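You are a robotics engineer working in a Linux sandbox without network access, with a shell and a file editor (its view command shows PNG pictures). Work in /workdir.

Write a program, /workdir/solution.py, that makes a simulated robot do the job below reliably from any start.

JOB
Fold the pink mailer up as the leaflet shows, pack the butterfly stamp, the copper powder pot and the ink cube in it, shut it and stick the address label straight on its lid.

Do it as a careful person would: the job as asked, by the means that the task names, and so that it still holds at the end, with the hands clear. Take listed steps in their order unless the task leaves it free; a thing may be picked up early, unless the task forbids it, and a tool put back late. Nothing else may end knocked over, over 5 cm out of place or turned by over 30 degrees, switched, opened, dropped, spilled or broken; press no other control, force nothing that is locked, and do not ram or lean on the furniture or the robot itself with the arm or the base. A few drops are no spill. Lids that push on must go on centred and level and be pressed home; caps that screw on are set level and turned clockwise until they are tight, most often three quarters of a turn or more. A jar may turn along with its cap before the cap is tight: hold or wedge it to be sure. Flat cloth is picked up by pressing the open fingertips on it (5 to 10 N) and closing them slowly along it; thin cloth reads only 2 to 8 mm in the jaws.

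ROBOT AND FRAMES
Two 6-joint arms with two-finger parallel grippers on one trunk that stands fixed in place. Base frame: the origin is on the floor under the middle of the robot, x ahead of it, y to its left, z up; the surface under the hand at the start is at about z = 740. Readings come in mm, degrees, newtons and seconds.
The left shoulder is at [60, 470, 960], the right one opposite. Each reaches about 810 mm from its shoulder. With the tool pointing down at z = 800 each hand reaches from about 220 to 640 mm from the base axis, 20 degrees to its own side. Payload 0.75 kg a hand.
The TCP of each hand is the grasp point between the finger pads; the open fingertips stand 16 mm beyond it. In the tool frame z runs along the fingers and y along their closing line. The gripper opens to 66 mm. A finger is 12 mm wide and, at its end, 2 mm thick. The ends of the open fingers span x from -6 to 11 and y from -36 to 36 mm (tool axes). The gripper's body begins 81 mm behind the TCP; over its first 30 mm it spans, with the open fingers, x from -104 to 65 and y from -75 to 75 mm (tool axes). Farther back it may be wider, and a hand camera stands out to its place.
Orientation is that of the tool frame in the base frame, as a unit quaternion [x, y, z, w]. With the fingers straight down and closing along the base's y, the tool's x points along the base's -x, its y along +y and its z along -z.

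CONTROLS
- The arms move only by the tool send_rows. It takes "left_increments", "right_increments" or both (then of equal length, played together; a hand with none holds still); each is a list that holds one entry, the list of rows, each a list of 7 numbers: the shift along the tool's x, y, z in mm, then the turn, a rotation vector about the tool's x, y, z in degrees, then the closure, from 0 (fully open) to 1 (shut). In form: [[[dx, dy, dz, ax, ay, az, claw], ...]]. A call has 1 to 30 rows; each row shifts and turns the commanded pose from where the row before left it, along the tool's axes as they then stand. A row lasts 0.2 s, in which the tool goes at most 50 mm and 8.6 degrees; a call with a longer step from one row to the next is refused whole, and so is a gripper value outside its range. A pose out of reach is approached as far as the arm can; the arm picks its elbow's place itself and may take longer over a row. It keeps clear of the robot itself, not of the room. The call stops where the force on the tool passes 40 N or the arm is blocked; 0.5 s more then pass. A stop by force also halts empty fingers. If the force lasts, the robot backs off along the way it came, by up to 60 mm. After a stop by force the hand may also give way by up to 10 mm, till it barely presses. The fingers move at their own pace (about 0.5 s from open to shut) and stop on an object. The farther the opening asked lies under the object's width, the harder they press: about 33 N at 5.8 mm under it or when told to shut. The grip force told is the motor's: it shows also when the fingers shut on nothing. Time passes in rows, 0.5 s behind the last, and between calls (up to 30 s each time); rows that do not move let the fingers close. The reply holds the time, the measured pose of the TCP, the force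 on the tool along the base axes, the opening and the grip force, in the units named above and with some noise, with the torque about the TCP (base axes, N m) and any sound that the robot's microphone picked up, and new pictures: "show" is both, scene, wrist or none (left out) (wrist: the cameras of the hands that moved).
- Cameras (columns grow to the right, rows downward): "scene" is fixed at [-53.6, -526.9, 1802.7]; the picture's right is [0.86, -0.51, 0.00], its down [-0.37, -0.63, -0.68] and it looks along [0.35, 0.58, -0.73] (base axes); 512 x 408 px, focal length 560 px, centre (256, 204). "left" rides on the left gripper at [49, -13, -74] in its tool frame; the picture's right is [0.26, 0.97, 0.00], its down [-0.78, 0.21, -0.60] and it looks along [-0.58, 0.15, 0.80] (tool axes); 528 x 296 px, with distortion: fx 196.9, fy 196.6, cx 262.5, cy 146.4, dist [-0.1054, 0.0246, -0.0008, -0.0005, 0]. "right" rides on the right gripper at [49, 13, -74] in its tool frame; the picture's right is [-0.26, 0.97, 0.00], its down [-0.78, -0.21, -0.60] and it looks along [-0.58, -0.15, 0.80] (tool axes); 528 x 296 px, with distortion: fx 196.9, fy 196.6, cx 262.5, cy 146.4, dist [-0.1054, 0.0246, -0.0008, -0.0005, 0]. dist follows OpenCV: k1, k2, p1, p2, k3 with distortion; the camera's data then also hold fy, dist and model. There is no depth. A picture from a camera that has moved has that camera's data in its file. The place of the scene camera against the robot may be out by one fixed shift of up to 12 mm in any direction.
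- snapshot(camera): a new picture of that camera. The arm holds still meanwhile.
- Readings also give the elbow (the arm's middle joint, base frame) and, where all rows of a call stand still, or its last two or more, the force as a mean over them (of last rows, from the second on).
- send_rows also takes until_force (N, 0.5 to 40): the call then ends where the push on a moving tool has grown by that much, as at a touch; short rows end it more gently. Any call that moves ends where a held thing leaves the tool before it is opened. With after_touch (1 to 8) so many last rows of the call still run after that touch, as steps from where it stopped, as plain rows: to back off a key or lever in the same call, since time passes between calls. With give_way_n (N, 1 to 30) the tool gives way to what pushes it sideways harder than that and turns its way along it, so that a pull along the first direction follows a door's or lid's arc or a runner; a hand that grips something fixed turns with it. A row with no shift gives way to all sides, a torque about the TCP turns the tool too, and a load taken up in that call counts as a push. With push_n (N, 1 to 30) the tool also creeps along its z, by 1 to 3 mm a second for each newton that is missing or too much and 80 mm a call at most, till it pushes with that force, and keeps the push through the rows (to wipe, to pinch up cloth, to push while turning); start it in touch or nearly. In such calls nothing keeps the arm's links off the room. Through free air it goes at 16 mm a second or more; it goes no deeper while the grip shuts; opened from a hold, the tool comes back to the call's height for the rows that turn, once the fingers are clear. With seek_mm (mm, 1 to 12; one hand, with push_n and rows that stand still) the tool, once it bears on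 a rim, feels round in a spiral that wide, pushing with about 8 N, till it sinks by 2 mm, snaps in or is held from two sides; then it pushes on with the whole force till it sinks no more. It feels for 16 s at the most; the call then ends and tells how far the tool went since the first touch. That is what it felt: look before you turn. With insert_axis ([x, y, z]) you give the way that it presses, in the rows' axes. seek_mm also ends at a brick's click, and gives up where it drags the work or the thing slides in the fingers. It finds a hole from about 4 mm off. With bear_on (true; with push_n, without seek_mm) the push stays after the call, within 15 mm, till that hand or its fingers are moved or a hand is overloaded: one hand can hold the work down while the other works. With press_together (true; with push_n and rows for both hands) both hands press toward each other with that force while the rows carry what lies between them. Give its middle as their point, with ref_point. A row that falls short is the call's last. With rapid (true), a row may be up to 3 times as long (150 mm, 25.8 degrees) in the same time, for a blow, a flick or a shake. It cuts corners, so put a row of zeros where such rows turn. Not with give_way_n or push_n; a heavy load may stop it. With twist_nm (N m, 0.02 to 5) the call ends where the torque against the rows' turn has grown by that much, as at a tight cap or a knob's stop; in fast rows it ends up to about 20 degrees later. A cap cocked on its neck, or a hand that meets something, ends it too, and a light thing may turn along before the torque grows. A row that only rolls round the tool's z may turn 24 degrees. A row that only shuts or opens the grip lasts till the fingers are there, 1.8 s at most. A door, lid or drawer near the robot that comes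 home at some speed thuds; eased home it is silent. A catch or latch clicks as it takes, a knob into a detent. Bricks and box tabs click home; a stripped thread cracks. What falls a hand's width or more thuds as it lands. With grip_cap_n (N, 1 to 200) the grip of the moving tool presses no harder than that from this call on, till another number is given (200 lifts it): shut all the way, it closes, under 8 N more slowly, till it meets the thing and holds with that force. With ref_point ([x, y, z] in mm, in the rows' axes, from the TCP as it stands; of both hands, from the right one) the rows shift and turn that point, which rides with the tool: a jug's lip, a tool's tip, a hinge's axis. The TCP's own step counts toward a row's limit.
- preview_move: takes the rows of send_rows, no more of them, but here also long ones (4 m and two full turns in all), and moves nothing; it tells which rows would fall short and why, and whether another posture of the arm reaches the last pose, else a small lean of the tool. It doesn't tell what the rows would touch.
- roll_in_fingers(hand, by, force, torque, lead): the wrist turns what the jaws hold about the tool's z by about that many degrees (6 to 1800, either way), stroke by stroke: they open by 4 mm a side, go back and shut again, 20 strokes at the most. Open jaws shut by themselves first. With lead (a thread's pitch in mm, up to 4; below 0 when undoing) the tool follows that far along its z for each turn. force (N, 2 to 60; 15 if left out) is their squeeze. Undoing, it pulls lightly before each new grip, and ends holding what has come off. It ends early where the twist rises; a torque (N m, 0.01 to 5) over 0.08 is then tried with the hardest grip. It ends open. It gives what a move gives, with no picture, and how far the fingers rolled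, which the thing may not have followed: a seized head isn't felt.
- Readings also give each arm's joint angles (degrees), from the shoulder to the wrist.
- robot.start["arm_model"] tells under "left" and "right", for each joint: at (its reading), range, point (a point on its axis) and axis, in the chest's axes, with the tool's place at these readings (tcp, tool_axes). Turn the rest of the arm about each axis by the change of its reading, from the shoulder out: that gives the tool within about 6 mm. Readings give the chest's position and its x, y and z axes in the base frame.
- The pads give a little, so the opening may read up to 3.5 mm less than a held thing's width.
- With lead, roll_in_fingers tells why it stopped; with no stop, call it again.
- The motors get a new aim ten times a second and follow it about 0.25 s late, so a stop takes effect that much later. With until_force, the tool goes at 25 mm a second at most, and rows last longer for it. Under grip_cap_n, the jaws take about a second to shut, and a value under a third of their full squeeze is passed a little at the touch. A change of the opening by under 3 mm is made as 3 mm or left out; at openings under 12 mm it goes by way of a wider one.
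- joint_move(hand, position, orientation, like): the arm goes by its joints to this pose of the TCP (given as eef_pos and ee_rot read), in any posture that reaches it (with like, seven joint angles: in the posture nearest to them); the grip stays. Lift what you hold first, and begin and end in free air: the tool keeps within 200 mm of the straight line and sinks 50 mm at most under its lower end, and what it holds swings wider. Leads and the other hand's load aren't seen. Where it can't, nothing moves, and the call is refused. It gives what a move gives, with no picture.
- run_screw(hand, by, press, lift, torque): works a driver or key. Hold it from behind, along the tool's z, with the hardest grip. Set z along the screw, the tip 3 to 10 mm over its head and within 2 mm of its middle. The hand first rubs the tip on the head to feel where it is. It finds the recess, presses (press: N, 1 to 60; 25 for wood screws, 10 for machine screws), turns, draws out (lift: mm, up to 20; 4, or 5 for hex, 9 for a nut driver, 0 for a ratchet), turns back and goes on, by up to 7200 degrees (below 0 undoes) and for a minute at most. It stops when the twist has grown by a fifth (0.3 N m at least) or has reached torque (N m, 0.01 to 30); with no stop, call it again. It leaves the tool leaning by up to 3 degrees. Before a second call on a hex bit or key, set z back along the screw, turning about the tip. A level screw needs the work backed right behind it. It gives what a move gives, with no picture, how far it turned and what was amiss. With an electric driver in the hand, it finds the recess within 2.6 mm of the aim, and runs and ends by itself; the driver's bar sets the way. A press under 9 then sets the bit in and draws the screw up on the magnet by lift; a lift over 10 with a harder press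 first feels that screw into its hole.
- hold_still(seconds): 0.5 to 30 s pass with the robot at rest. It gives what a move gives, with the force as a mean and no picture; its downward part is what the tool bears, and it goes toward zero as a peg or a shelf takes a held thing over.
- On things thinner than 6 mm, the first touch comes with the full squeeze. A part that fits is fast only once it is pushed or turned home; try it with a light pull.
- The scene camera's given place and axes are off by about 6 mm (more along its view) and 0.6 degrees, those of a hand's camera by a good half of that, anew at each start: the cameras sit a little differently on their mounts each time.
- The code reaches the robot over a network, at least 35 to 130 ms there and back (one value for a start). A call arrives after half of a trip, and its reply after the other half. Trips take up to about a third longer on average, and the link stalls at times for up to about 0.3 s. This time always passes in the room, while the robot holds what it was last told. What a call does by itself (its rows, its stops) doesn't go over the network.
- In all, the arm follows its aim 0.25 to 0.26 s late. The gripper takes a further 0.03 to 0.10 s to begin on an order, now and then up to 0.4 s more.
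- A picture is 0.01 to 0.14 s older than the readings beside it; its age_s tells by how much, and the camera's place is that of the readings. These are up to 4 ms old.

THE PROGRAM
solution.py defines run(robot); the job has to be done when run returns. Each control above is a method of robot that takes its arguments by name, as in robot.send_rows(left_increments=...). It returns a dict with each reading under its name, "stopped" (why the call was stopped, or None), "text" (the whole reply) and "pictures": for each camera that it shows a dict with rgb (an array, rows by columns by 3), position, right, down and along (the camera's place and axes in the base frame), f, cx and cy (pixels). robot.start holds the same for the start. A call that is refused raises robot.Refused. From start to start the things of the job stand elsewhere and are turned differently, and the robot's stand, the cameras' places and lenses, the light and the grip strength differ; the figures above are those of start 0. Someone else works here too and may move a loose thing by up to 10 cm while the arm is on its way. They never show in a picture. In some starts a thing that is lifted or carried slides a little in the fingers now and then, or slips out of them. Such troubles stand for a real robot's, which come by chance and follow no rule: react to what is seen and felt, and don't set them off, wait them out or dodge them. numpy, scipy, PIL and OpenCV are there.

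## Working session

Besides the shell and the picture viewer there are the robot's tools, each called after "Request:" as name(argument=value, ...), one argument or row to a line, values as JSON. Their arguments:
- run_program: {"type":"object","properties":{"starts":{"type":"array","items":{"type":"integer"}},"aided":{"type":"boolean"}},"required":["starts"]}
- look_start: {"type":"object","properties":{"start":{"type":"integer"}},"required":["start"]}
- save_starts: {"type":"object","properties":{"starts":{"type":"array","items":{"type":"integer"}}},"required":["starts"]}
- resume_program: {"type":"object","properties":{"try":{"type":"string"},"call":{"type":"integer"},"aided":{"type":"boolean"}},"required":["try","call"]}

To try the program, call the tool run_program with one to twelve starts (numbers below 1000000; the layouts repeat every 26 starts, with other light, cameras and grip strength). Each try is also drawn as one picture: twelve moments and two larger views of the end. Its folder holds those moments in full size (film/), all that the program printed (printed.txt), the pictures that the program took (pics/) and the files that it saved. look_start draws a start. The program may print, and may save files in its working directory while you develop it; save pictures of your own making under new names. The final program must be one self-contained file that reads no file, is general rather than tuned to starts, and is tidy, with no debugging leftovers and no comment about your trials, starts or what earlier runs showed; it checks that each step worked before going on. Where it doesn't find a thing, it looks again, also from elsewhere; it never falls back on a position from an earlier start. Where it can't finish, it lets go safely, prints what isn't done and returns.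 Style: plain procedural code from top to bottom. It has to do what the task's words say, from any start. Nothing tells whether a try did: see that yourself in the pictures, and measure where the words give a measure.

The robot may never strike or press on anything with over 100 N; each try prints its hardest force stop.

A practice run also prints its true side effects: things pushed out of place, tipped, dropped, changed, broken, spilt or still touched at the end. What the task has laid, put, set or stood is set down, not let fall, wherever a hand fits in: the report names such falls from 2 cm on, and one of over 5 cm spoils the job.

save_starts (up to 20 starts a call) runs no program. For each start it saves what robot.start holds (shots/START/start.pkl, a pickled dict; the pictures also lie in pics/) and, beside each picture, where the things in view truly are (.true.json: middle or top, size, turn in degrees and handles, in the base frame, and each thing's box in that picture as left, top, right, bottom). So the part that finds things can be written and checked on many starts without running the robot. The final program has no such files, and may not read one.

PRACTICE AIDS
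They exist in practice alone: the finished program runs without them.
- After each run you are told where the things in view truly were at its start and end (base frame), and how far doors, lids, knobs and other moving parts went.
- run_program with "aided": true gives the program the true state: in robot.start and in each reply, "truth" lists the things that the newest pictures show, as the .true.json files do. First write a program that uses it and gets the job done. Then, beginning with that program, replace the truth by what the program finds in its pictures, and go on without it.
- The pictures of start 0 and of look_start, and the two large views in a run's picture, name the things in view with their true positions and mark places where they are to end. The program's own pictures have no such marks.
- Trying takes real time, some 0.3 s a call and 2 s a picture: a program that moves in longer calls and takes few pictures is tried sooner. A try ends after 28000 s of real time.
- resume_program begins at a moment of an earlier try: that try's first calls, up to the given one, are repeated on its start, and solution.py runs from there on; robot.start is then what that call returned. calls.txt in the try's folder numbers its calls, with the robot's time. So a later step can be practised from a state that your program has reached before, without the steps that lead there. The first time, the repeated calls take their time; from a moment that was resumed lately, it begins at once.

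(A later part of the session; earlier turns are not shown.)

View /workdir/tmp/m.png

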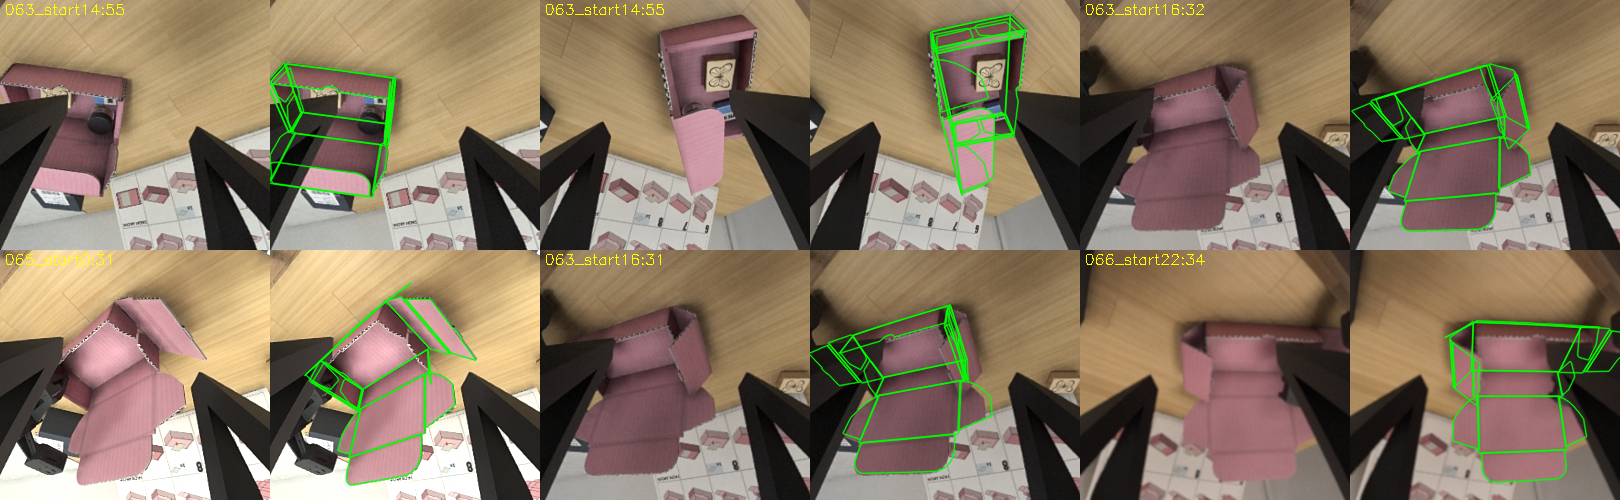

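```bash
cd /workdir && wc -l src/*.py && cat mk.sh && cat src/a_motion.py
```

```text
  409 src/a_motion.py
  363 src/b_vision.py
  941 src/c_job.py
  190 src/dev.py
 1903 total
#!/bin/bash
# mk.sh [upto] [checkpoint] : dev build
cd /workdir; cat src/a_motion.py src/b_vision.py src/c_job.py src/dev.py > solution.py
[ -n "$1" ] && echo "UPTO = $1" >> solution.py
if [ -n "$2" ]; then echo "CK = '$(base64 -w0 $2)'" >> solution.py; python3 -c "import pickle,sys; d=pickle.load(open('$2','rb')); print('resume at call', d['n'])"; fi
python3 -m py_compile solution.py
"""Fold the pink mailer, pack the stamp, the pot and the ink cube, shut the lid and stick the label on.

The mailer's own frame has its origin in the middle of the base, u across the width and v toward the lid.
"""
import re

import cv2
import numpy as np
from scipy.optimize import least_squares, minimize
from scipy.spatial import cKDTree
from scipy.spatial.transform import Rotation

HANDS = ('left', 'right')
SIDE = {'left': -1, 'right': 1}
JOINTS = [0, 1, 3, 4, 5, 6]
STIFFNESS = np.array([137, 210, 315, 51, 106, 20]) * 1000.0  # N mm per radian
TABLE = 740.0
CARD = 2.8
TIP = np.array([4.0, 0.0, 16.0])  # between the fingertips, in the tool's frame
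UP = np.array([0.0, 0.0, 1.0])
LID = 54.5  # v of the upright lid
LABEL_U = 22.0  # u of the label's middle on the lid
STAMP, POT, CUBE, LABEL, TRAY = 'butterfly stamp', 'copper powder pot', 'ink cube', 'address label', 'tray'
# size, place in the tray (u, v), the hand's pitch and the fingertips' height over the thing's foot
ITEMS = {STAMP: dict(size=np.array([50.0, 40, 24]), goal=(28, 0), pitch=16, grip=8),
         POT: dict(size=np.array([44.0, 44, 36]), goal=(-33, 22), pitch=30, grip=14),
         CUBE: dict(size=np.array([36.0, 36, 21]), goal=(-33, -22), pitch=10, grip=8)}
# each thing as boxes (middle, half size) about the middle of its top; the tray's are about the middle of its base
SHAPES = {name: [(-item['size'] * UP / 2, item['size'] / 2)] for name, item in ITEMS.items()}
SHAPES[LABEL] = [((0, 40, -38), (58, 53, 38)), ((0, -29, -2), (36, 17, 3))]
SHAPES[TRAY] = [((0, 0, 28), (90, 53, 28)), ((0, 52, 105), (122, 2, 46)), ((0, 52, 178), (73, 2, 27))]
STAGES = ('left', 'right', 'back', 'front', 'right ear', 'left ear', 'right side', 'left side', 'tray')
S = {}  # all that is known of the robot, the mailer and the other things


class Failed(Exception):
    """A move or a step did not work."""


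# ---------------------------------------------------------------- geometry and kinematics

def rotv(v):
    a = float(np.sqrt(v[0] * v[0] + v[1] * v[1] + v[2] * v[2]))
    if a < 1e-12:
        return np.eye(3)
    x, y, z = v[0] / a, v[1] / a, v[2] / a
    c, s = np.cos(a), np.sin(a)
    k = 1 - c
    return np.array([[c + x * x * k, x * y * k - z * s, x * z * k + y * s],
                     [x * y * k + z * s, c + y * y * k, y * z * k - x * s],
                     [x * z * k - y * s, y * z * k + x * s, c + z * z * k]])


def logr(R):
    return Rotation.from_matrix(R).as_rotvec()


def Rz(angle):
    return rotv([0, 0, np.radians(angle)])


def sin(angle):
    return np.sin(np.radians(angle))


def cos(angle):
    return np.cos(np.radians(angle))


def wrap(angle):
    return (angle + 180) % 360 - 180


def heading(azimuth):
    return np.array([cos(azimuth), sin(azimuth), 0])


def square(M):
    U, _, V = np.linalg.svd(np.asarray(M, float))
    return U @ V


def other(h):
    return HANDS[1 - HANDS.index(h)]


def fk(arm, q):
    """Place and axes of the tool, and a point and the direction of each joint's axis."""
    R, t, points, axes = np.eye(3), np.zeros(3), [], []
    for i in range(6):
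        p, a = R @ arm['point'][i] + t, R @ arm['axis'][i]
        points.append(p)
        axes.append(a)
        Q = rotv(a * (q[i] - arm['at'][i]))
        R, t = Q @ R, Q @ (t - p) + p
    return R @ arm['tcp'] + t, R @ arm['axes'], np.array(points), np.array(axes)


def ik(arm, p, R, q):
    """Joint angles near q for a pose, and by how much they miss it."""
    q = np.array(q, float)
    for _ in range(60):
        p0, R0, points, axes = fk(arm, q)
        e = np.r_[p - p0, 200 * logr(R @ R0.T)]
        if np.linalg.norm(e) < 0.03:
            break
        J = np.vstack([np.cross(axes, p0 - points).T, 200 * axes.T])
        d = np.linalg.solve(J.T @ J + 10 * np.eye(6), J.T @ e)
        q = np.clip(q + d * min(1, 0.3 / np.abs(d).max()), arm['range'][:, 0], arm['range'][:, 1])
    return q, np.linalg.norm(e)


def tips_at(arm, p, q):
    """The joint angles q with the first three changed so that the fingertips are at p."""
    q = q.copy()
    for _ in range(5):
        tcp, R, points, axes = fk(arm, q)
        J = np.cross(axes[:3], tcp + R @ TIP - points[:3]).T
        q[:3] += np.linalg.solve(J.T @ J + 100 * np.eye(3), J.T @ (p - tcp - R @ TIP))
    return q


def stretched(h, p, R):
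    """Hand axes leaned by up to a few degrees more where the arm would otherwise be too short."""
    d = p - 216 * R[:, 2] - S[h]['point'][1]
    axis = np.cross(R[:, 2], d / np.linalg.norm(d))
    return rotv(axis * np.clip(np.linalg.norm(d) - 590, 0, 20) / 216 / max(axis @ axis, 0.3)) @ R


def posture(h, p, R):
    """Joint angles that put the fingertips at p, with the elbow up and the wrist bent down."""
    arm, R = S[h], stretched(h, p, R)
    d = p - 216 * R[:, 2] - arm['point'][1]
    seed = np.array([SIDE[h] * np.arctan2(d[1], d[0]), 0.4, 1.6, 0, 1.0, 0])
    _, R0, _, axes = fk(arm, seed)
    seed[5] = logr(R0.T @ R)[2] * (axes[5] @ R0[:, 2])
    q, miss = ik(dict(arm, range=arm['range'] * [[1], [1], [1], [1], [1], [3]]), p - R @ TIP, R, seed)
    q[5] = np.radians(wrap(np.degrees(q[5])))
    if miss > 1 or q[2] < np.radians(20) or abs(q[5]) > np.radians(171):
        raise Failed('the %s hand cannot reach %s' % (h, np.round(p)))
    return q


def hand_axes(azimuth, tilt, roll=0.0):
    """Tool leaning by `tilt` from plumb with its tip toward `azimuth`; roll 0 has the camera below the fingers."""
    return Rz(azimuth) @ rotv([0, -np.radians(tilt), 0]) @ np.diag([-1.0, 1, -1]) @ Rz(roll)


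def hand_balls(h, width):
    """The hand as balls (x, y, z, radius) in the tool's frame."""
    finger = ((4, 2, 11, 5), (3, 7, -10, 10), (2, 11, -38, 16), (0, 10, -65, 20))
    return np.array([(x, k * (width / 2 + y), z, r) for k in (-1, 1) for x, y, z, r in finger]
                    + [(0, -54, -102, 23), (0, 54, -102, 23), (0, -25, -104, 28), (0, 25, -104, 28),
                       (-78, 0, -112, 30), (-45, 0, -135, 25), (50, 13 * SIDE[h], -80, 16),
                       (30, 13 * SIDE[h], -100, 14), (0, 0, -140, 38), (0, 0, -190, 36)], float)


# ---------------------------------------------------------------- moving the soft arms

def take(reply):
    """Note what a reply tells."""
    S['reply'] = reply
    S['clicked'] = S['clicked'] or 'click' in reply['text']
    for h in HANDS:
        arm = S[h]
        arm['read'] = np.array(reply[h + '_eef_pos']), Rotation.from_quat(reply[h + '_ee_rot']).as_matrix()
        arm['q'] = ik(arm, *arm['read'], np.radians(np.array(reply[h + '_joint angles'])[JOINTS]))[0]
        arm['width'] = reply[h + '_gripper_width']
    return reply


def setup(robot):
    S.clear()
    S.update(robot=robot, fold=dict.fromkeys(PANELS, 0.0), seen={}, clicked=False, locked=False, carrying=False)
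    S['label tilt'] = 45
    chest = np.array([0, 0, 960.0])
    for h in HANDS:
        model = robot.start['arm_model'][h]
        axis = np.array(model['axis'])[JOINTS]
        S[h] = dict(at=np.radians(np.array(model['at'])[JOINTS]), range=np.radians(np.array(model['range'])[JOINTS]),
                    point=np.array(model['point'])[JOINTS] + chest, axis=axis / np.linalg.norm(axis, axis=1)[:, None],
                    tcp=np.array(model['tcp']) + chest, axes=square(np.array(model['tool_axes']).T),
                    zero=np.zeros(6), mount=np.zeros(6), bias=np.zeros(6), way=np.zeros(6), press=0.0, holds=None)
    take(robot.start)
    for h in HANDS:
        S[h].update(cmd=S[h]['read'], aim=S[h]['q'].copy(), opening=min(66.0, S[h]['width']))


def where(h, point=TIP):
    """Where a point of the hand is, and the hand's axes."""
    p, R = fk(S[h], S[h]['q'] + S[h]['zero'])[:2]
    return p + R @ point, R


def aimed(h):
    """Where the fingertips were sent to, and the hand's axes."""
    p, R = fk(S[h], S[h]['aim'] + S[h]['zero'])[:2]
    return p + R @ TIP, R


def fingertip(R, width, finger):
    """The inner edge of the lower (1) or upper (-1) fingertip in the tool's frame."""
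    return TIP - [0, finger * np.sign(R[2, 1]) * width / 2, 0]


def key(p, R, width=None, press=0.0, finger=0):
    """A pose with the opening and the downward force wanted there; p places the middle of the tips or one of them."""
    if finger:
        p = p - R @ (fingertip(R, width, finger) - TIP)
    return np.asarray(p, float), R, width, float(press)


def between(h, keys, step, turn):
    """One key for each row on the way from the hand's aim through the given keys."""
    way, marks = [aimed(h) + (S[h]['opening'], S[h]['press'])], [0.0]
    for p, R, width, press in keys:
        p0, R0, width0, press0 = way[-1]
        way.append((p, R, width0 if width is None else width, press))
        marks.append(marks[-1] + max(np.linalg.norm(p - p0) / step, np.degrees(np.linalg.norm(logr(R0.T @ R))) / turn,
                                     abs(press - press0) / 2.5, 1e-6))
    times = list(np.linspace(0, marks[-1], int(np.ceil(marks[-1])) + 1)[1:])
    if len(times) > 2 and step > 8:
        times[-1:] = marks[-1] - np.array([0.45, 0.15, 0.04, 0])
    rows = []
    for t in times:
        i = int(np.clip(np.searchsorted(marks, t), 1, len(marks) - 1))
        a, b, f = way[i - 1], way[i], (t - marks[i - 1]) / (marks[i] - marks[i - 1])
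        rows.append((a[0] + f * (b[0] - a[0]), a[1] @ rotv(f * logr(a[1].T @ b[1])),
                     a[2] + f * (b[2] - a[2]), a[3] + f * (b[3] - a[3])))
    return rows


def solve(h, keys):
    """Joint readings, opening and press for each of a run of close keys."""
    arm, path = S[h], []
    q = arm['aim'] + arm['zero']
    for p, R, width, press in keys:
        before, R = q[3], stretched(h, p, R)
        q, miss = ik(arm, p - R @ TIP, R, q)
        spin = q[3] - before - np.clip(q[3] - before, -0.15, 0.15)
        if abs(q[4]) < 0.2:  # the wrist is nearly straight: lean a little rather than spin the forearm
            q, miss = tips_at(arm, p, q + [0, 0, 0, -spin, q[4] * (np.cos(spin) - 1), spin]), 0
        if miss > 1 or q[2] < np.radians(20):
            raise Failed('the %s hand cannot reach %s' % (h, np.round(p)))
        path.append((q - arm['zero'], width, press))
    return path


def wind_up(arm, q, press):
    """How far the joints must be led beyond q for the fingertips to press down with that force."""
    p, R, points, axes = fk(arm, q)
    return np.cross(axes, p + R @ TIP - points) @ (-press * UP) / STIFFNESS


def give(h, force):
    """How far the fingertips must be led beyond a place to push there with that force."""
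    p, R, points, axes = fk(S[h], S[h]['aim'])
    J = np.cross(axes, p + R @ TIP - points)
    return J.T @ (J @ force / STIFFNESS)


def friction(arm, q):
    """How far each joint trails its command."""
    p, _, points, _ = fk(arm, q)
    reach = np.linalg.norm((points[4] - points[1])[:2]) + 0.3 * np.linalg.norm((p - points[1])[:2])
    return np.radians([0.19, 0.0015 * reach - 0.02, 0.43, 0.14, 0.24, 0.21])


def commands(h, path):
    """Commanded poses and closures along a path, with the joints' friction and the wanted press fed forward."""
    arm = S[h]
    goals, last = [], arm['aim'] + wind_up(arm, arm['aim'], arm['press'])
    for aim, width, press in path:
        q = aim + wind_up(arm, aim, press)
        arm['way'] = np.clip(arm['way'] + np.degrees(q - last) / 0.05, -1, 1)
        lead = arm['bias'] + arm['way'] * friction(arm, aim)
        claw = float(np.clip(1 - width / 66, 0, 1))
        if not goals:
            goals.append(fk(arm, last + lead)[:2] + (claw,))
        goals.append(fk(arm, q + lead)[:2] + (claw,))
        arm.update(aim=aim.copy(), opening=width, press=press)
        last = q
    return goals


def rows_to(h, p, R, claw):
    """Rows that take the commanded pose to a goal."""
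    p0, R0 = S[h]['cmd']
    turn = logr(R0.T @ R)
    n = int(max(1, np.ceil(np.linalg.norm(p - p0) / 49), np.ceil(np.degrees(np.linalg.norm(turn)) / 8.5)))
    S[h]['cmd'] = (p, R)
    return [np.r_[(R0 @ rotv(turn * i / n)).T @ (p - p0) / n, np.degrees(turn) / n, claw].tolist() for i in range(n)]


def learn(arm, share):
    """Take a share of what the joints fall short of their aim as their bias."""
    error = np.clip(arm['bias'] + share * (arm['aim'] - arm['q']), -0.04, 0.04) - arm['bias']
    arm.update(bias=arm['bias'] + error, aim=arm['aim'] - error)


def send(rows, **options):
    """Send rows for one or both hands and tell why they were stopped, if they were."""
    stopped = take(S['robot'].send_rows(**{h + '_increments': [r] for h, r in rows.items()}, **options))['stopped']
    if stopped:
        for h in HANDS:
            S[h]['cmd'] = S[h]['read']
    return stopped


def play(paths, free=False, **options):
    """Send equally long paths of one or both hands. A move through free air teaches the joints' bias."""
    before = {h: S[h]['q'].copy() for h in paths}
    goals = {h: commands(h, path) for h, path in paths.items()}
    k, n, stops = 0, max(len(g) for g in goals.values()), 0
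    while k < n:
        rows, index = {h: [] for h in paths}, []
        while k < n and len(index) < 25:
            group = {h: rows_to(h, *goals[h][k]) for h in paths}
            m = max(len(g) for g in group.values())
            for h, g in group.items():
                rows[h] += g + [[0.0] * 6 + g[-1][6:]] * (m - len(g))
            index += [k] * m
            k += 1
        stopped = send(rows, **options)
        if stopped:
            row, stops = re.search(r'row (\d+)', stopped), stops + 1
            moving = any(h + ' hand' in stopped for h in paths)
            if not row or stops > 2 or (S['carrying'] if 'left the tool' in stopped else moving):
                for h in paths:
                    S[h].update(aim=S[h]['q'].copy(), way=np.zeros(6), press=0.0)
                raise Failed(stopped)
            for h in set(HANDS) - set(paths):  # the hand that holds the mailer bears down anew
                if S[h]['press']:
                    glide(h, [key(*aimed(h), None, max(4, S[h]['press'] - 3))])
            k = index[int(row.group(1)) - 1]
    for h in paths:
        arm = S[h]
        if abs(arm['q'][3] - arm['aim'][3]) > 0.3:
            arm['aim'] = ik(arm, *fk(arm, arm['aim'])[:2], arm['q'])[0]
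        if free:
            learn(arm, 0.8 * (np.abs(arm['way']) > 0.99) * ((arm['q'] - before[h]) * arm['way'] > np.radians(0.1)))


def glide(h, keys, step=5.0, turn=5.0, free=False):
    """Move on straight lines through keys, by at most `step` mm and `turn` degrees a row."""
    play({h: solve(h, between(h, keys, step, turn))}, free)


def travel(h, goal):
    """Go through free air to a key, the tips on the straight line, the wrist turning by its joints."""
    arm = S[h]
    p, R, width, _ = goal
    q0, q1, p0 = arm['aim'] + arm['zero'], posture(h, p, R), aimed(h)[0]
    n = int(np.ceil(max(np.linalg.norm(p - p0) / 35, np.degrees(np.abs(q1 - q0).max()) / 7, 1)))
    path = []
    for t in np.r_[np.arange(1, n), n - 0.45, n - 0.15, n - 0.04, n] / n:
        q = q0 + t * (q1 - q0)
        line = tips_at(arm, p0 + t * (p - p0), q)
        q = line if np.abs(line - q).max() < 0.6 and line[2] > np.radians(20) else q
        path.append((q - arm['zero'], arm['opening'] if width is None else width, 0.0))
    play({h: path}, True)


def settle(h, goal):
    """Glide through free air to a key and make up for what the joints fall short."""
    glide(h, [goal], 15, 7, True)
    for _ in range(2):
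        if np.linalg.norm(where(h)[0] - goal[0]) > 1.5:
            learn(S[h], 0.5)
            glide(h, [goal], 4, 2, True)


def over(goal, height):
    """The key straight above another, at least at that height over the table."""
    return (np.r_[goal[0][:2], max(TABLE + height, goal[0][2])],) + goal[1:3] + (0.0,)


def in_reach(h, goal):
    """A key drawn toward the shoulder, should it lie beyond the arm's reach."""
    d = goal[0] - 216 * goal[1][:, 2] - S[h]['point'][1]
    return (goal[0] - d * max(0, 1 - 588 / np.linalg.norm(d)),) + goal[1:]


def rise(h, height=110.0):
    here = key(*aimed(h))
    if S[h]['press'] or here[0][2] < TABLE + height - 5:
        glide(h, [here, in_reach(h, over(here, height))], 15, free=True)


def descend(h, goal, height=110.0):
    """Travel at a height to the place above a key and come down on it."""
    rise(h, height)
    travel(h, in_reach(h, over(goal, height)))
    settle(h, goal)


def grip(h, width, **options):
    play({h: [(S[h]['aim'], width, S[h]['press'])]}, **options)


def let_go(h, width=26, back=60):
    """Open the fingers and draw them back along their length."""
    p, R = aimed(h)
    glide(h, [key(p, R)])
    grip(h, width, grip_cap_n=200)
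    S[h]['holds'] = None
    glide(h, [key(p - back * R[:, 2], R)], 15)
```

```bash
cd /workdir && cat src/b_vision.py
```

```text
# ---------------------------------------------------------------- vision
HALF = [(0, 252.7), (54, 252.7), (62.2, 249.6), (68, 244.6), (71.6, 238.2), (73.1, 231), (73.2, 205.9), (78.2, 205.9),
        (78.2, 198.9), (121.8, 183.7), (121.8, 150.1), (113.9, 136.4), (105.7, 124.9), (97.5, 116.4), (88, 109.7),
        (79, 106.7), (79, 105.3), (86, 105.3), (86, 103.3), (108.5, 101.5), (133.2, 87.2), (133.2, 58.6), (129.6, 54.4),
        (130, 53.2), (142.9, 53.2), (142.9, 49.5), (200.3, 46.2), (200.3, 9.2), (203.1, 7.2)]
HALF += [(x, -y) for x, y in HALF[:16:-1]] + [(11, -105.3), (9.5, -99.6), (5.5, -95.6), (0, -94.1)]


def edge_points(poly, step):
    P, N = [], []
    for a, b in zip(poly, poly[1:]):
        L = np.linalg.norm(b - a)
        n = max(1, int(L / step))
        P += [a + (b - a) * (i + 0.5) / n for i in range(n)]
        N += [[(a - b)[1] / L, (b - a)[0] / L]] * n
    return np.array(P), np.array(N)


BLANK = np.array(HALF + [(-x, y) for x, y in HALF[-2::-1]], float)
RIM, RIM_NORMAL = edge_points(BLANK, 0.5)
RIM_TREE = cKDTree(RIM)


def cam_pose(pic):
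    return np.array(pic['position'], float), square(np.array([pic['right'], pic['down'], pic['along']]).T)


def project(pic, q):
    z = np.maximum(q[..., 2], 1e-3)
    x, y = q[..., 0] / z, q[..., 1] / z
    if 'dist' in pic:
        k1, k2, p1, p2, _ = pic['dist']
        r2 = np.minimum(x * x + y * y, 6)
        k = 1 + k1 * r2 + k2 * r2 * r2
        x, y = x * k + 2 * p1 * x * y + p2 * (r2 + 2 * x * x), y * k + p1 * (r2 + 2 * y * y) + 2 * p2 * x * y
    return np.stack([pic['f'] * x + pic['cx'], pic.get('fy', pic['f']) * y + pic['cy']], -1)


def rays(pic, uv):
    uv = np.asarray(uv, float).reshape(-1, 2)
    x = xd = (uv[:, 0] - pic['cx']) / pic['f']
    y = yd = (uv[:, 1] - pic['cy']) / pic.get('fy', pic['f'])
    if 'dist' in pic:
        k1, k2, p1, p2, _ = pic['dist']
        for _ in range(20):
            r2 = x * x + y * y
            k = 1 + k1 * r2 + k2 * r2 * r2
            x, y = (xd - 2 * p1 * x * y - p2 * (r2 + 2 * x * x)) / k, (yd - p1 * (r2 + 2 * y * y) - 2 * p2 * x * y) / k
    return np.stack([x, y, np.ones_like(x)], -1)


def dark_mask(rgb):
    """Where a picture shows the robot or something else that is dark and colourless."""
    return cv2.morphologyEx((~lit(rgb, 0.42) & (colours(rgb)[1] < 0.25) | ~lit(rgb, 0.25)).astype(np.uint8), cv2.MORPH_OPEN, np.ones((3, 3)))


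def colours(rgb):
    """How pink and how red each pixel is, whatever its brightness."""
    L = np.log(cv2.GaussianBlur(rgb.astype(np.float32), (0, 0), 0.7) + 6)
    return L[..., 2] + 0.6 * L[..., 0] - 1.6 * L[..., 1], L[..., 0] - L[..., 1]


def card_colour(rgb):
    """The pinkness of the card in a picture that shows much of the flat blank."""
    pinkness = colours(rgb)[0][lit(rgb, 0.42)]
    return np.median(pinkness[pinkness > np.percentile(pinkness, 97) - 0.15])


def lit(rgb, share):
    v = cv2.GaussianBlur(rgb.max(-1).astype(np.float32), (0, 0), 0.7)
    return v > share * np.percentile(v, 85)


def card_share(rgb, level):
    """How much of each pixel is pink card; along its edges by the mix of the colours on either side."""
    mix = cv2.GaussianBlur(rgb.astype(np.float32) @ np.float32([0.45, -1.45, 1]), (0, 0), 0.6)
    pinkness, redness = colours(rgb)
    pink = cv2.morphologyEx(((pinkness > level - 0.14) & (redness > 0.1) & lit(rgb, 0.25)).astype(np.uint8), cv2.MORPH_OPEN, np.ones((3, 3)))
    core, near = cv2.erode(pink, np.ones((3, 3))), cv2.dilate(pink, np.ones((7, 7)))
    rest = 1 - np.maximum(near, cv2.dilate(dark_mask(rgb), np.ones((5, 5))))
    high, low = [cv2.GaussianBlur(mix * w, (0, 0), 4) / (cv2.GaussianBlur(w.astype(np.float32), (0, 0), 4) + 1e-6) for w in (core, rest)]
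    share = np.clip((mix - low) / np.maximum(high - low, 4), 0, 1) * near
    return np.maximum(share, cv2.erode(pink, np.ones((5, 5))))


def pink_edge(rgb, level):
    """Points on the outline of the card."""
    big = cv2.resize(card_share(rgb, level), None, fx=4, fy=4, interpolation=cv2.INTER_LINEAR) > 0.5
    lines = cv2.findContours(big.astype(np.uint8), cv2.RETR_EXTERNAL, cv2.CHAIN_APPROX_NONE)[0]
    uv = (np.vstack([[[0, 0]]] + [c[:, 0] for c in lines if cv2.contourArea(c) > 1000])[::8] + 0.5) / 4
    clear = cv2.erode(1 - dark_mask(rgb), np.ones((9, 9)), borderValue=0)
    return uv[clear[uv[:, 1].astype(int), uv[:, 0].astype(int)] > 0]


def view(h):
    """A new picture of a hand's camera with the arm's readings."""
    pic = dict(S['robot'].snapshot(camera=h)['pictures'][h])
    c, C = cam_pose(pic)
    p, R = S[h]['read']
    pic.update(hand=h, q=S[h]['q'].copy(), seat=(R.T @ (c - p), R.T @ C))
    return pic


def camera(pic, zero=None, mount=None):
    arm = S[pic['hand']]
    zero = arm['zero'] if zero is None else zero
    mount = arm['mount'] if mount is None else mount
    p, R = fk(arm, pic['q'] + zero)[:2]
    return p + R @ (pic['seat'][0] + mount[:3]), R @ rotv(mount[3:]) @ pic['seat'][1]


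def on_blank(pic, c, C, place):
    D = pic['rays'] @ C.T
    t = (TABLE + CARD - c[2]) / np.minimum(D[:, 2], -1e-2)
    P = (c + D * t[:, None] - [place[0], place[1], 0]) @ Rz(place[2])
    return P[:, :2], t * np.linalg.norm(pic['rays'], axis=1) / pic['f']


def fit_camera(pic, place):
    """Pose of the camera from the outline of the flat blank, and its information matrix."""
    c, C = camera(pic)
    x = np.zeros(6)
    W = np.diag([15.0 ** -2] * 3 + [0.08 ** -2] * 3)
    steps = np.diag([1e-2] * 3 + [1e-4] * 3)
    for scale in (14, 12, 10, 8, 6, 4, 3, 2, 2, 1.5, 1, 1, 1, 1):
        P, px = on_blank(pic, c + x[:3], rotv(x[3:]) @ C, place)
        d, j = RIM_TREE.query(P)
        r = ((P - RIM[j]) * RIM_NORMAL[j]).sum(1) / px
        J = np.stack([((on_blank(pic, c + (x + e)[:3], rotv((x + e)[3:]) @ C, place)[0] - P) * RIM_NORMAL[j]).sum(1) / px / e.max()
                      for e in steps], 1)
        w = 1 / (1 + (d / px / scale) ** 2) ** 2 / scale ** 2 / 2
        H = J.T @ (J * w[:, None])
        x -= np.linalg.solve(H + W, J.T @ (w * r) + W @ x)
    return c + x[:3], rotv(x[3:]) @ C, H, int(np.sum(d / px < 1))


def calibrate(pics):
    """Joint zeros, camera mounts and the blank's place from pictures of the flat blank."""
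    seen, place = [], S['place']
    for h in HANDS:
        S[h]['pink'] = np.median([card_colour(pic['rgb']) for pic in pics if pic['hand'] == h])
    for pic in pics:
        pic['rays'] = rays(pic, pink_edge(pic['rgb'], S[pic['hand']]['pink']))
        c, C, H, count = fit_camera(pic, place)
        noise = np.linalg.inv(H + 1e-6 * np.eye(6)) + np.diag([0.6 ** 2] * 3 + [0.003 ** 2] * 3)
        if count > 80:
            seen.append((pic, c, C, np.linalg.cholesky(np.linalg.inv(noise)).T))
    origin = np.array([place[0], place[1], 0])
    spread = np.r_[np.tile(np.r_[np.radians([1, 0.6, 0.6, 2.5, 2.5, 2.5]), [4] * 3, np.radians([0.3] * 3)], 2), 30, 30, 5]

    def misfit(x):
        x = x * spread
        out = []
        for pic, c, C, L in seen:
            k = 12 * HANDS.index(pic['hand'])
            c1, C1 = camera(pic, x[k:k + 6], x[k + 6:k + 12])
            Y = Rz(x[26])
            out.append(L @ np.r_[c1 - (Y @ (c - origin) + origin + [x[24], x[25], 0]), logr(C1 @ (Y @ C).T)])
        return np.r_[np.concatenate(out), x / spread]

    fit = least_squares(misfit, np.zeros(27), loss='soft_l1', f_scale=2.0, diff_step=None)
    x = fit.x * spread
    for k, h in enumerate(HANDS):
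        S[h]['zero'], S[h]['mount'] = x[12 * k:12 * k + 6], x[12 * k + 6:12 * k + 12]
        print(h, np.degrees(S[h]['zero']).round(2), S[h]['mount'][:3].round(1), np.degrees(S[h]['mount'][3:]).round(2))
    print('calibrated on', len(seen), 'of', len(pics), 'chi', np.sqrt(2 * fit.cost / len(fit.fun)).round(2))
    S['place'] = place + x[24:]
    return True


def make_panels():
    """Each panel: its parent, a point on its crease, the direction it lies in, and its outline on the flat blank."""
    def both(half):
        return half + [(-u, v) for u, v in half[::-1]]
    ear = [(84.8, 53.4), (129.6, 54.4), (133.2, 58.6), (133.2, 87.2), (108.5, 101.5), (84.8, 103.3)]
    panels = {
        'base': (None, (0, 51.5), (0, -1), both([(88.2, -51.5), (88.2, 51.5)])),
        'front': ('base', (0, -51.5), (0, -1), both([(84.8, -51.5), (86, -105.3), (11, -105.3), (9.5, -99.6), (5.5, -95.6), (1, -94.1)])),
        'back': ('base', (0, 51.5), (0, 1), both([(84.8, 51.5), (86, 105.0)])),
        'lid': ('back', (0, 104.6), (0, 1), both([(78.6, 104.6), (78.2, 205.4)])),
        'tuck': ('lid', (0, 204.7), (0, 1), both([(73.2, 204.7), (73.1, 231), (71.6, 238.2), (68, 244.6), (62.2, 249.6), (54, 252.7)]))}
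    for h, s in SIDE.items():
        for name, parent, crease, outline in (
                ('front ear', 'front', 84.8, [(u, -v) for u, v in ear]),
                ('back ear', 'back', 84.8, ear),
                ('outer', 'base', 88.2, [(88.2, -53.2), (142.2, -53.2), (142.2, 53.2), (88.2, 53.2)]),
                ('top', h + ' outer', 141.25, [(141.25, -49.5), (148.1, -49.2), (148.1, 49.2), (141.25, 49.5)]),
                ('inner', h + ' top', 148.1, [(148.1, -49.2), (200.3, -46.2), (200.3, -9.2), (203.1, -7.2), (203.1, 7.2),
                                              (200.3, 9.2), (200.3, 46.2), (148.1, 49.2)]),
                ('wing', 'lid', 76.8, [(76.8, 106.3), (88, 109.7), (97.5, 116.4), (105.7, 124.9), (113.9, 136.4), (121.8, 150.1),
                                       (121.8, 183.7), (76.8, 199.4)])):
            panels[h + ' ' + name] = (parent, (s * crease, 0), (s, 0), [(s * u, v) for u, v in outline])
    return panels


PANELS = make_panels()
PANEL_EDGE = {name: np.pad(edge_points(np.array(panel[3] + panel[3][:1], float), 3)[0], ((0, 0), (0, 1))) for name, panel in PANELS.items()}


def panel_frames(fold, place):
    """For each panel the turn and shift that take its flat (u, v, 0) to the base frame."""
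    frames = {None: (Rz(place[2]), np.array([place[0], place[1], TABLE + CARD / 2]))}
    for name, (parent, crease, out, _) in PANELS.items():
        R, t = frames[parent]
        Q = rotv(np.radians(fold.get(name, 0.0)) * np.array([out[1], -out[0], 0]))
        c = np.array([crease[0], crease[1], 0])
        frames[name] = R @ Q, t + R @ (c - Q @ c)
    del frames[None]
    return frames


def panel_masks(outline):
    """A panel on the flat blank, one pixel a millimetre with u = v = 0 at (210, 110), softened for each coarseness."""
    fine = np.zeros((370 * 8, 420 * 8), np.uint8)
    cv2.fillPoly(fine, [np.int32(np.round((np.array(outline) + [210.5, 110.5]) * 8 - 0.5))], 255)
    mask = cv2.resize(fine, (420, 370), interpolation=cv2.INTER_AREA).astype(np.float32) / 255
    return {k: cv2.GaussianBlur(mask, (0, 0), 0.8 * k) for k in (1, 2, 4)}


PANEL_MASKS = {name: panel_masks(panel[3]) for name, panel in PANELS.items()}


def shrunk(image, k):
    return cv2.resize(image, None, fx=1 / k, fy=1 / k, interpolation=cv2.INTER_AREA)


def read_card(pic):
    """A picture at coarseness 1, 2 and 4, with each pixel's ray, weight and weighted share of card."""
    card = card_share(pic['rgb'], S[pic['hand']]['pink'])
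    weight = 1 - cv2.dilate(dark_mask(pic['rgb']), np.ones((5, 5))).astype(np.float32)
    rows, columns = card.shape
    D = rays(pic, np.mgrid[:columns, :rows].T + 0.5).reshape(rows, columns, 3).astype(np.float32)
    return {k: dict(pic, k=k, pose=camera(pic), rays=shrunk(D, k), weight=shrunk(weight, k), card=shrunk(card * weight, k)) for k in (1, 2, 4)}


def draw_mailer(pic, frames):
    """The share of card that each pixel would show."""
    c, C = pic['pose']
    card = np.zeros_like(pic['card'])
    for name, (R, t) in frames.items():
        uv = project(pic, (PANEL_EDGE[name][::4] @ R.T + t - c) @ C) / pic['k']
        (x0, y0), (x1, y1) = np.maximum([uv.min(0) - 4, uv.max(0) + 5], 0).astype(int)
        box, eye = np.s_[y0:y1, x0:x1], (R.T @ (c - t)).astype(np.float32)
        if card[box].size and abs(eye[2]) > CARD:
            D = cv2.transform(pic['rays'][box], R.T @ C)
            k = -eye[2] / (D[..., 2] + 1e-9)
            card[box] += (k > 0) * cv2.remap(PANEL_MASKS[name][pic['k']], eye[0] + 210 + k * D[..., 0], eye[1] + 110 + k * D[..., 1], cv2.INTER_LINEAR)
    return np.minimum(card, 1)


def unlike(views, x, k, blur=0.8):
    """Pixel by pixel, how the mailer with place and angles x differs from the pictures."""
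    frames = panel_frames(dict(zip(PANELS, x[3:])), x[:3])
    return k * np.concatenate([cv2.GaussianBlur(draw_mailer(v[k], frames) * v[k]['weight'] - v[k]['card'], (0, 0), blur).ravel() for v in views])


def refine(views, x, free, expected, spread, k, blur, rounds):
    """Damped Gauss-Newton steps on some of the parameters, each drawn toward what is expected of it."""
    def cost(r, x):
        return r @ r + NOISE * np.log1p(((x - expected) / spread) ** 2).sum()

    r = unlike(views, x, k, blur)
    for _ in range(rounds):
        J = np.array([unlike(views, x + k * e, k, blur) - unlike(views, x - k * e, k, blur) for e in np.eye(len(x))[free]]) / (2 * k)
        pull = (NOISE / (spread ** 2 + (x - expected) ** 2))[free]
        step = np.zeros(len(x))
        step[free] = -np.linalg.solve(J @ J.T + np.diag(pull + 0.02), J @ r + pull * (x - expected)[free])
        options = [(r, x)] + [(unlike(views, x + f * step, k, blur), x + f * step) for f in (0.4, 1, 2)]
        r, better = min(options, key=lambda option: cost(*option))
        x, change = better, np.abs(better - x).max()
        if change < 0.25 * k:
            break
    return x, cost(r, x)


NOISE = 12.0


def fit_mailer(views, creases):
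    expected = np.r_[S['place'], [S['fold'][name] for name in PANELS]]
    named = [3 + list(PANELS).index(name) for name in creases]
    spread = np.r_[15, 15, 6, [2.0] * len(PANELS)]
    spread[named] = 15
    x = refine(views, expected, [0, 1, 2], expected, spread, 4, 1.5, 5)[0]
    for i in named * 2:
        options = [x] + [np.r_[x[:i], a, x[i + 1:]] for a in (np.arange(0, 31, 5) if i == 3 else np.arange(-40, 131, 8))]
        x = min(options, key=lambda y: np.sum(unlike(views, y, 4) ** 2) + NOISE * np.log1p(((y[i] - expected[i]) / spread[i]) ** 2))
    for k, rounds in ((4, 4), (2, 3), (1, 2)):
        x, cost = refine(views, x, list(range(len(x))), expected, spread, k, 0.8, rounds)
    return x, cost


def patch(x0, x1, y0, y1):
    return [(x0, y0), (x1, y0), (x1, y1), (x0, y1)]


def ring(radius):
    return [(radius * cos(a), radius * sin(a)) for a in range(0, 360, 10)]


WING = [(1, 1), (7, 12.5), (12, 15.5), (17, 16.3), (20.5, 12.5), (19.5, 6.5), (15.2, 0), (16.4, -7), (15, -13.3), (9.7, -16.3), (4.5, -13), (1, -4),
        (5, -12.3), (9.7, -14.5), (13.3, -12), (14.4, -6.7), (13.3, 0), (17.5, 7), (18.5, 12), (16.3, 14.4), (12, 14.3), (7.3, 11.8)]
WOOD, SHADE, INK = (160, 125, 78), (105, 62, 72), (45, 42, 38)
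# each thing from above: the radius that is compared, the grounds it may lie on, and its coloured shapes
LOOKS = {STAMP: (32, (WOOD, SHADE), [((190, 162, 110), patch(-25, 25, -20, 20)), ((145, 122, 84), ring(8)), (INK, patch(-1.4, 1.4, -7, 5)),
                                     (INK, WING), (INK, [(-x, y) for x, y in WING])]),
         POT: (28, (WOOD, SHADE), [((55, 55, 56), ring(22))]),
         CUBE: (26, (WOOD, SHADE), [((190, 186, 176), patch(-18, 18, -3, 18)), ((95, 93, 88), patch(-14, 14, 3, 11)), ((80, 120, 165), patch(-18, 18, -18, -3))]),
         LABEL: (58, ((60, 62, 66), (215, 145, 160)), [((225, 225, 222), patch(-35, 35, -45, 45)), ((150, 150, 150), patch(-30, 28, 31, 40)),
                                                     ((195, 195, 193), patch(-30, 10, -7, 25)), ((125, 125, 125), patch(-24, 24, -35, -18))])}


def tones(rgb):
    L = np.log(rgb.astype(np.float32) + 15)
    return L @ np.float32([[0.2, 2, 0], [0.6, -2, -1.2], [0.2, 0, 1.2]])


def pattern(name, ground, yaw, step):
    """The tones of a thing on a ground, less their mean, with pixels `step` mm wide, and the disc that they fill."""
    radius, _, shapes = LOOKS[name]
    n = radius // step
    rgb = np.full((8 * n, 8 * n, 3), ground, np.uint8)
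    for colour, outline in shapes:
        cv2.fillPoly(rgb, [np.int32(np.round(np.array(outline) @ Rz(yaw)[:2, :2].T * 4 / step + 4 * n - 0.5))], colour)
    T = tones(cv2.GaussianBlur(shrunk(rgb, 4), (0, 0), 0.8))
    disc = (np.hypot(*np.mgrid[-n:n, -n:n] + 0.5) < n).astype(np.float32)
    return (T - T[disc > 0].mean(0)) * disc[..., None], disc


def from_above(pic, middle, yaw, half):
    """The level plane round a point as the picture shows it, one pixel a millimetre."""
    c, C = camera(pic)
    P = middle + np.pad(np.mgrid[-half:half, -half:half].T + 0.5, ((0, 0), (0, 0), (0, 1))) @ Rz(yaw).T
    return cv2.remap(pic['rgb'], np.float32(project(pic, (P - c) @ C) - 0.5), None, cv2.INTER_LINEAR, borderMode=cv2.BORDER_REPLICATE)


def likeness(image, T, disc):
    """Correlation of a pattern with an image of tones at each shift; faint contrast counts for less."""
    total = sum(cv2.matchTemplate(image[..., i], disc, cv2.TM_CCORR) ** 2 for i in range(3))
    variance = cv2.matchTemplate((image ** 2).sum(-1), disc, cv2.TM_CCORR) - total / disc.sum()
    return lambda T: cv2.matchTemplate(image, T, cv2.TM_CCORR) / np.sqrt((np.maximum(variance, 0) + 0.1 * np.sum(T ** 2)) * np.sum(T ** 2))


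def match(pic, name, middle, half):
    """How well a thing's top is matched in a picture within `half` of a point, and its middle and turn there."""
    radius, grounds, _ = LOOKS[name]
    image = tones(shrunk(from_above(pic, middle, 0, half + radius), 2))
    score = likeness(image, *pattern(name, grounds[0], 0, 2))
    best = (-1,)
    for ground in grounds:
        for yaw in range(0, 1 if name == POT else 360, 12):
            _, value, _, corner = cv2.minMaxLoc(score(pattern(name, ground, yaw, 2)[0]))
            best = max(best, (value, corner, yaw, ground))
    T, disc = pattern(name, best[3], 0, 1)

    def mismatch(x):
        seen = tones(from_above(pic, np.r_[x[:2], middle[2]], x[2], radius))[disc > 0]
        seen -= seen.mean(0)
        return -np.sum(seen * T[disc > 0]) / np.sqrt((np.sum(seen ** 2) + 0.1 * np.sum(T ** 2)) * np.sum(T ** 2))

    x = np.r_[middle[:2] + 2 * np.array(best[1]) - half, best[2]]
    fit = minimize(mismatch, x, method='Nelder-Mead', options=dict(initial_simplex=x + np.eye(4, 3) * [2, 2, 6], xatol=0.1, fatol=1e-3))
    return -fit.fun, np.r_[fit.x[:2], middle[2]], fit.x[2]
```

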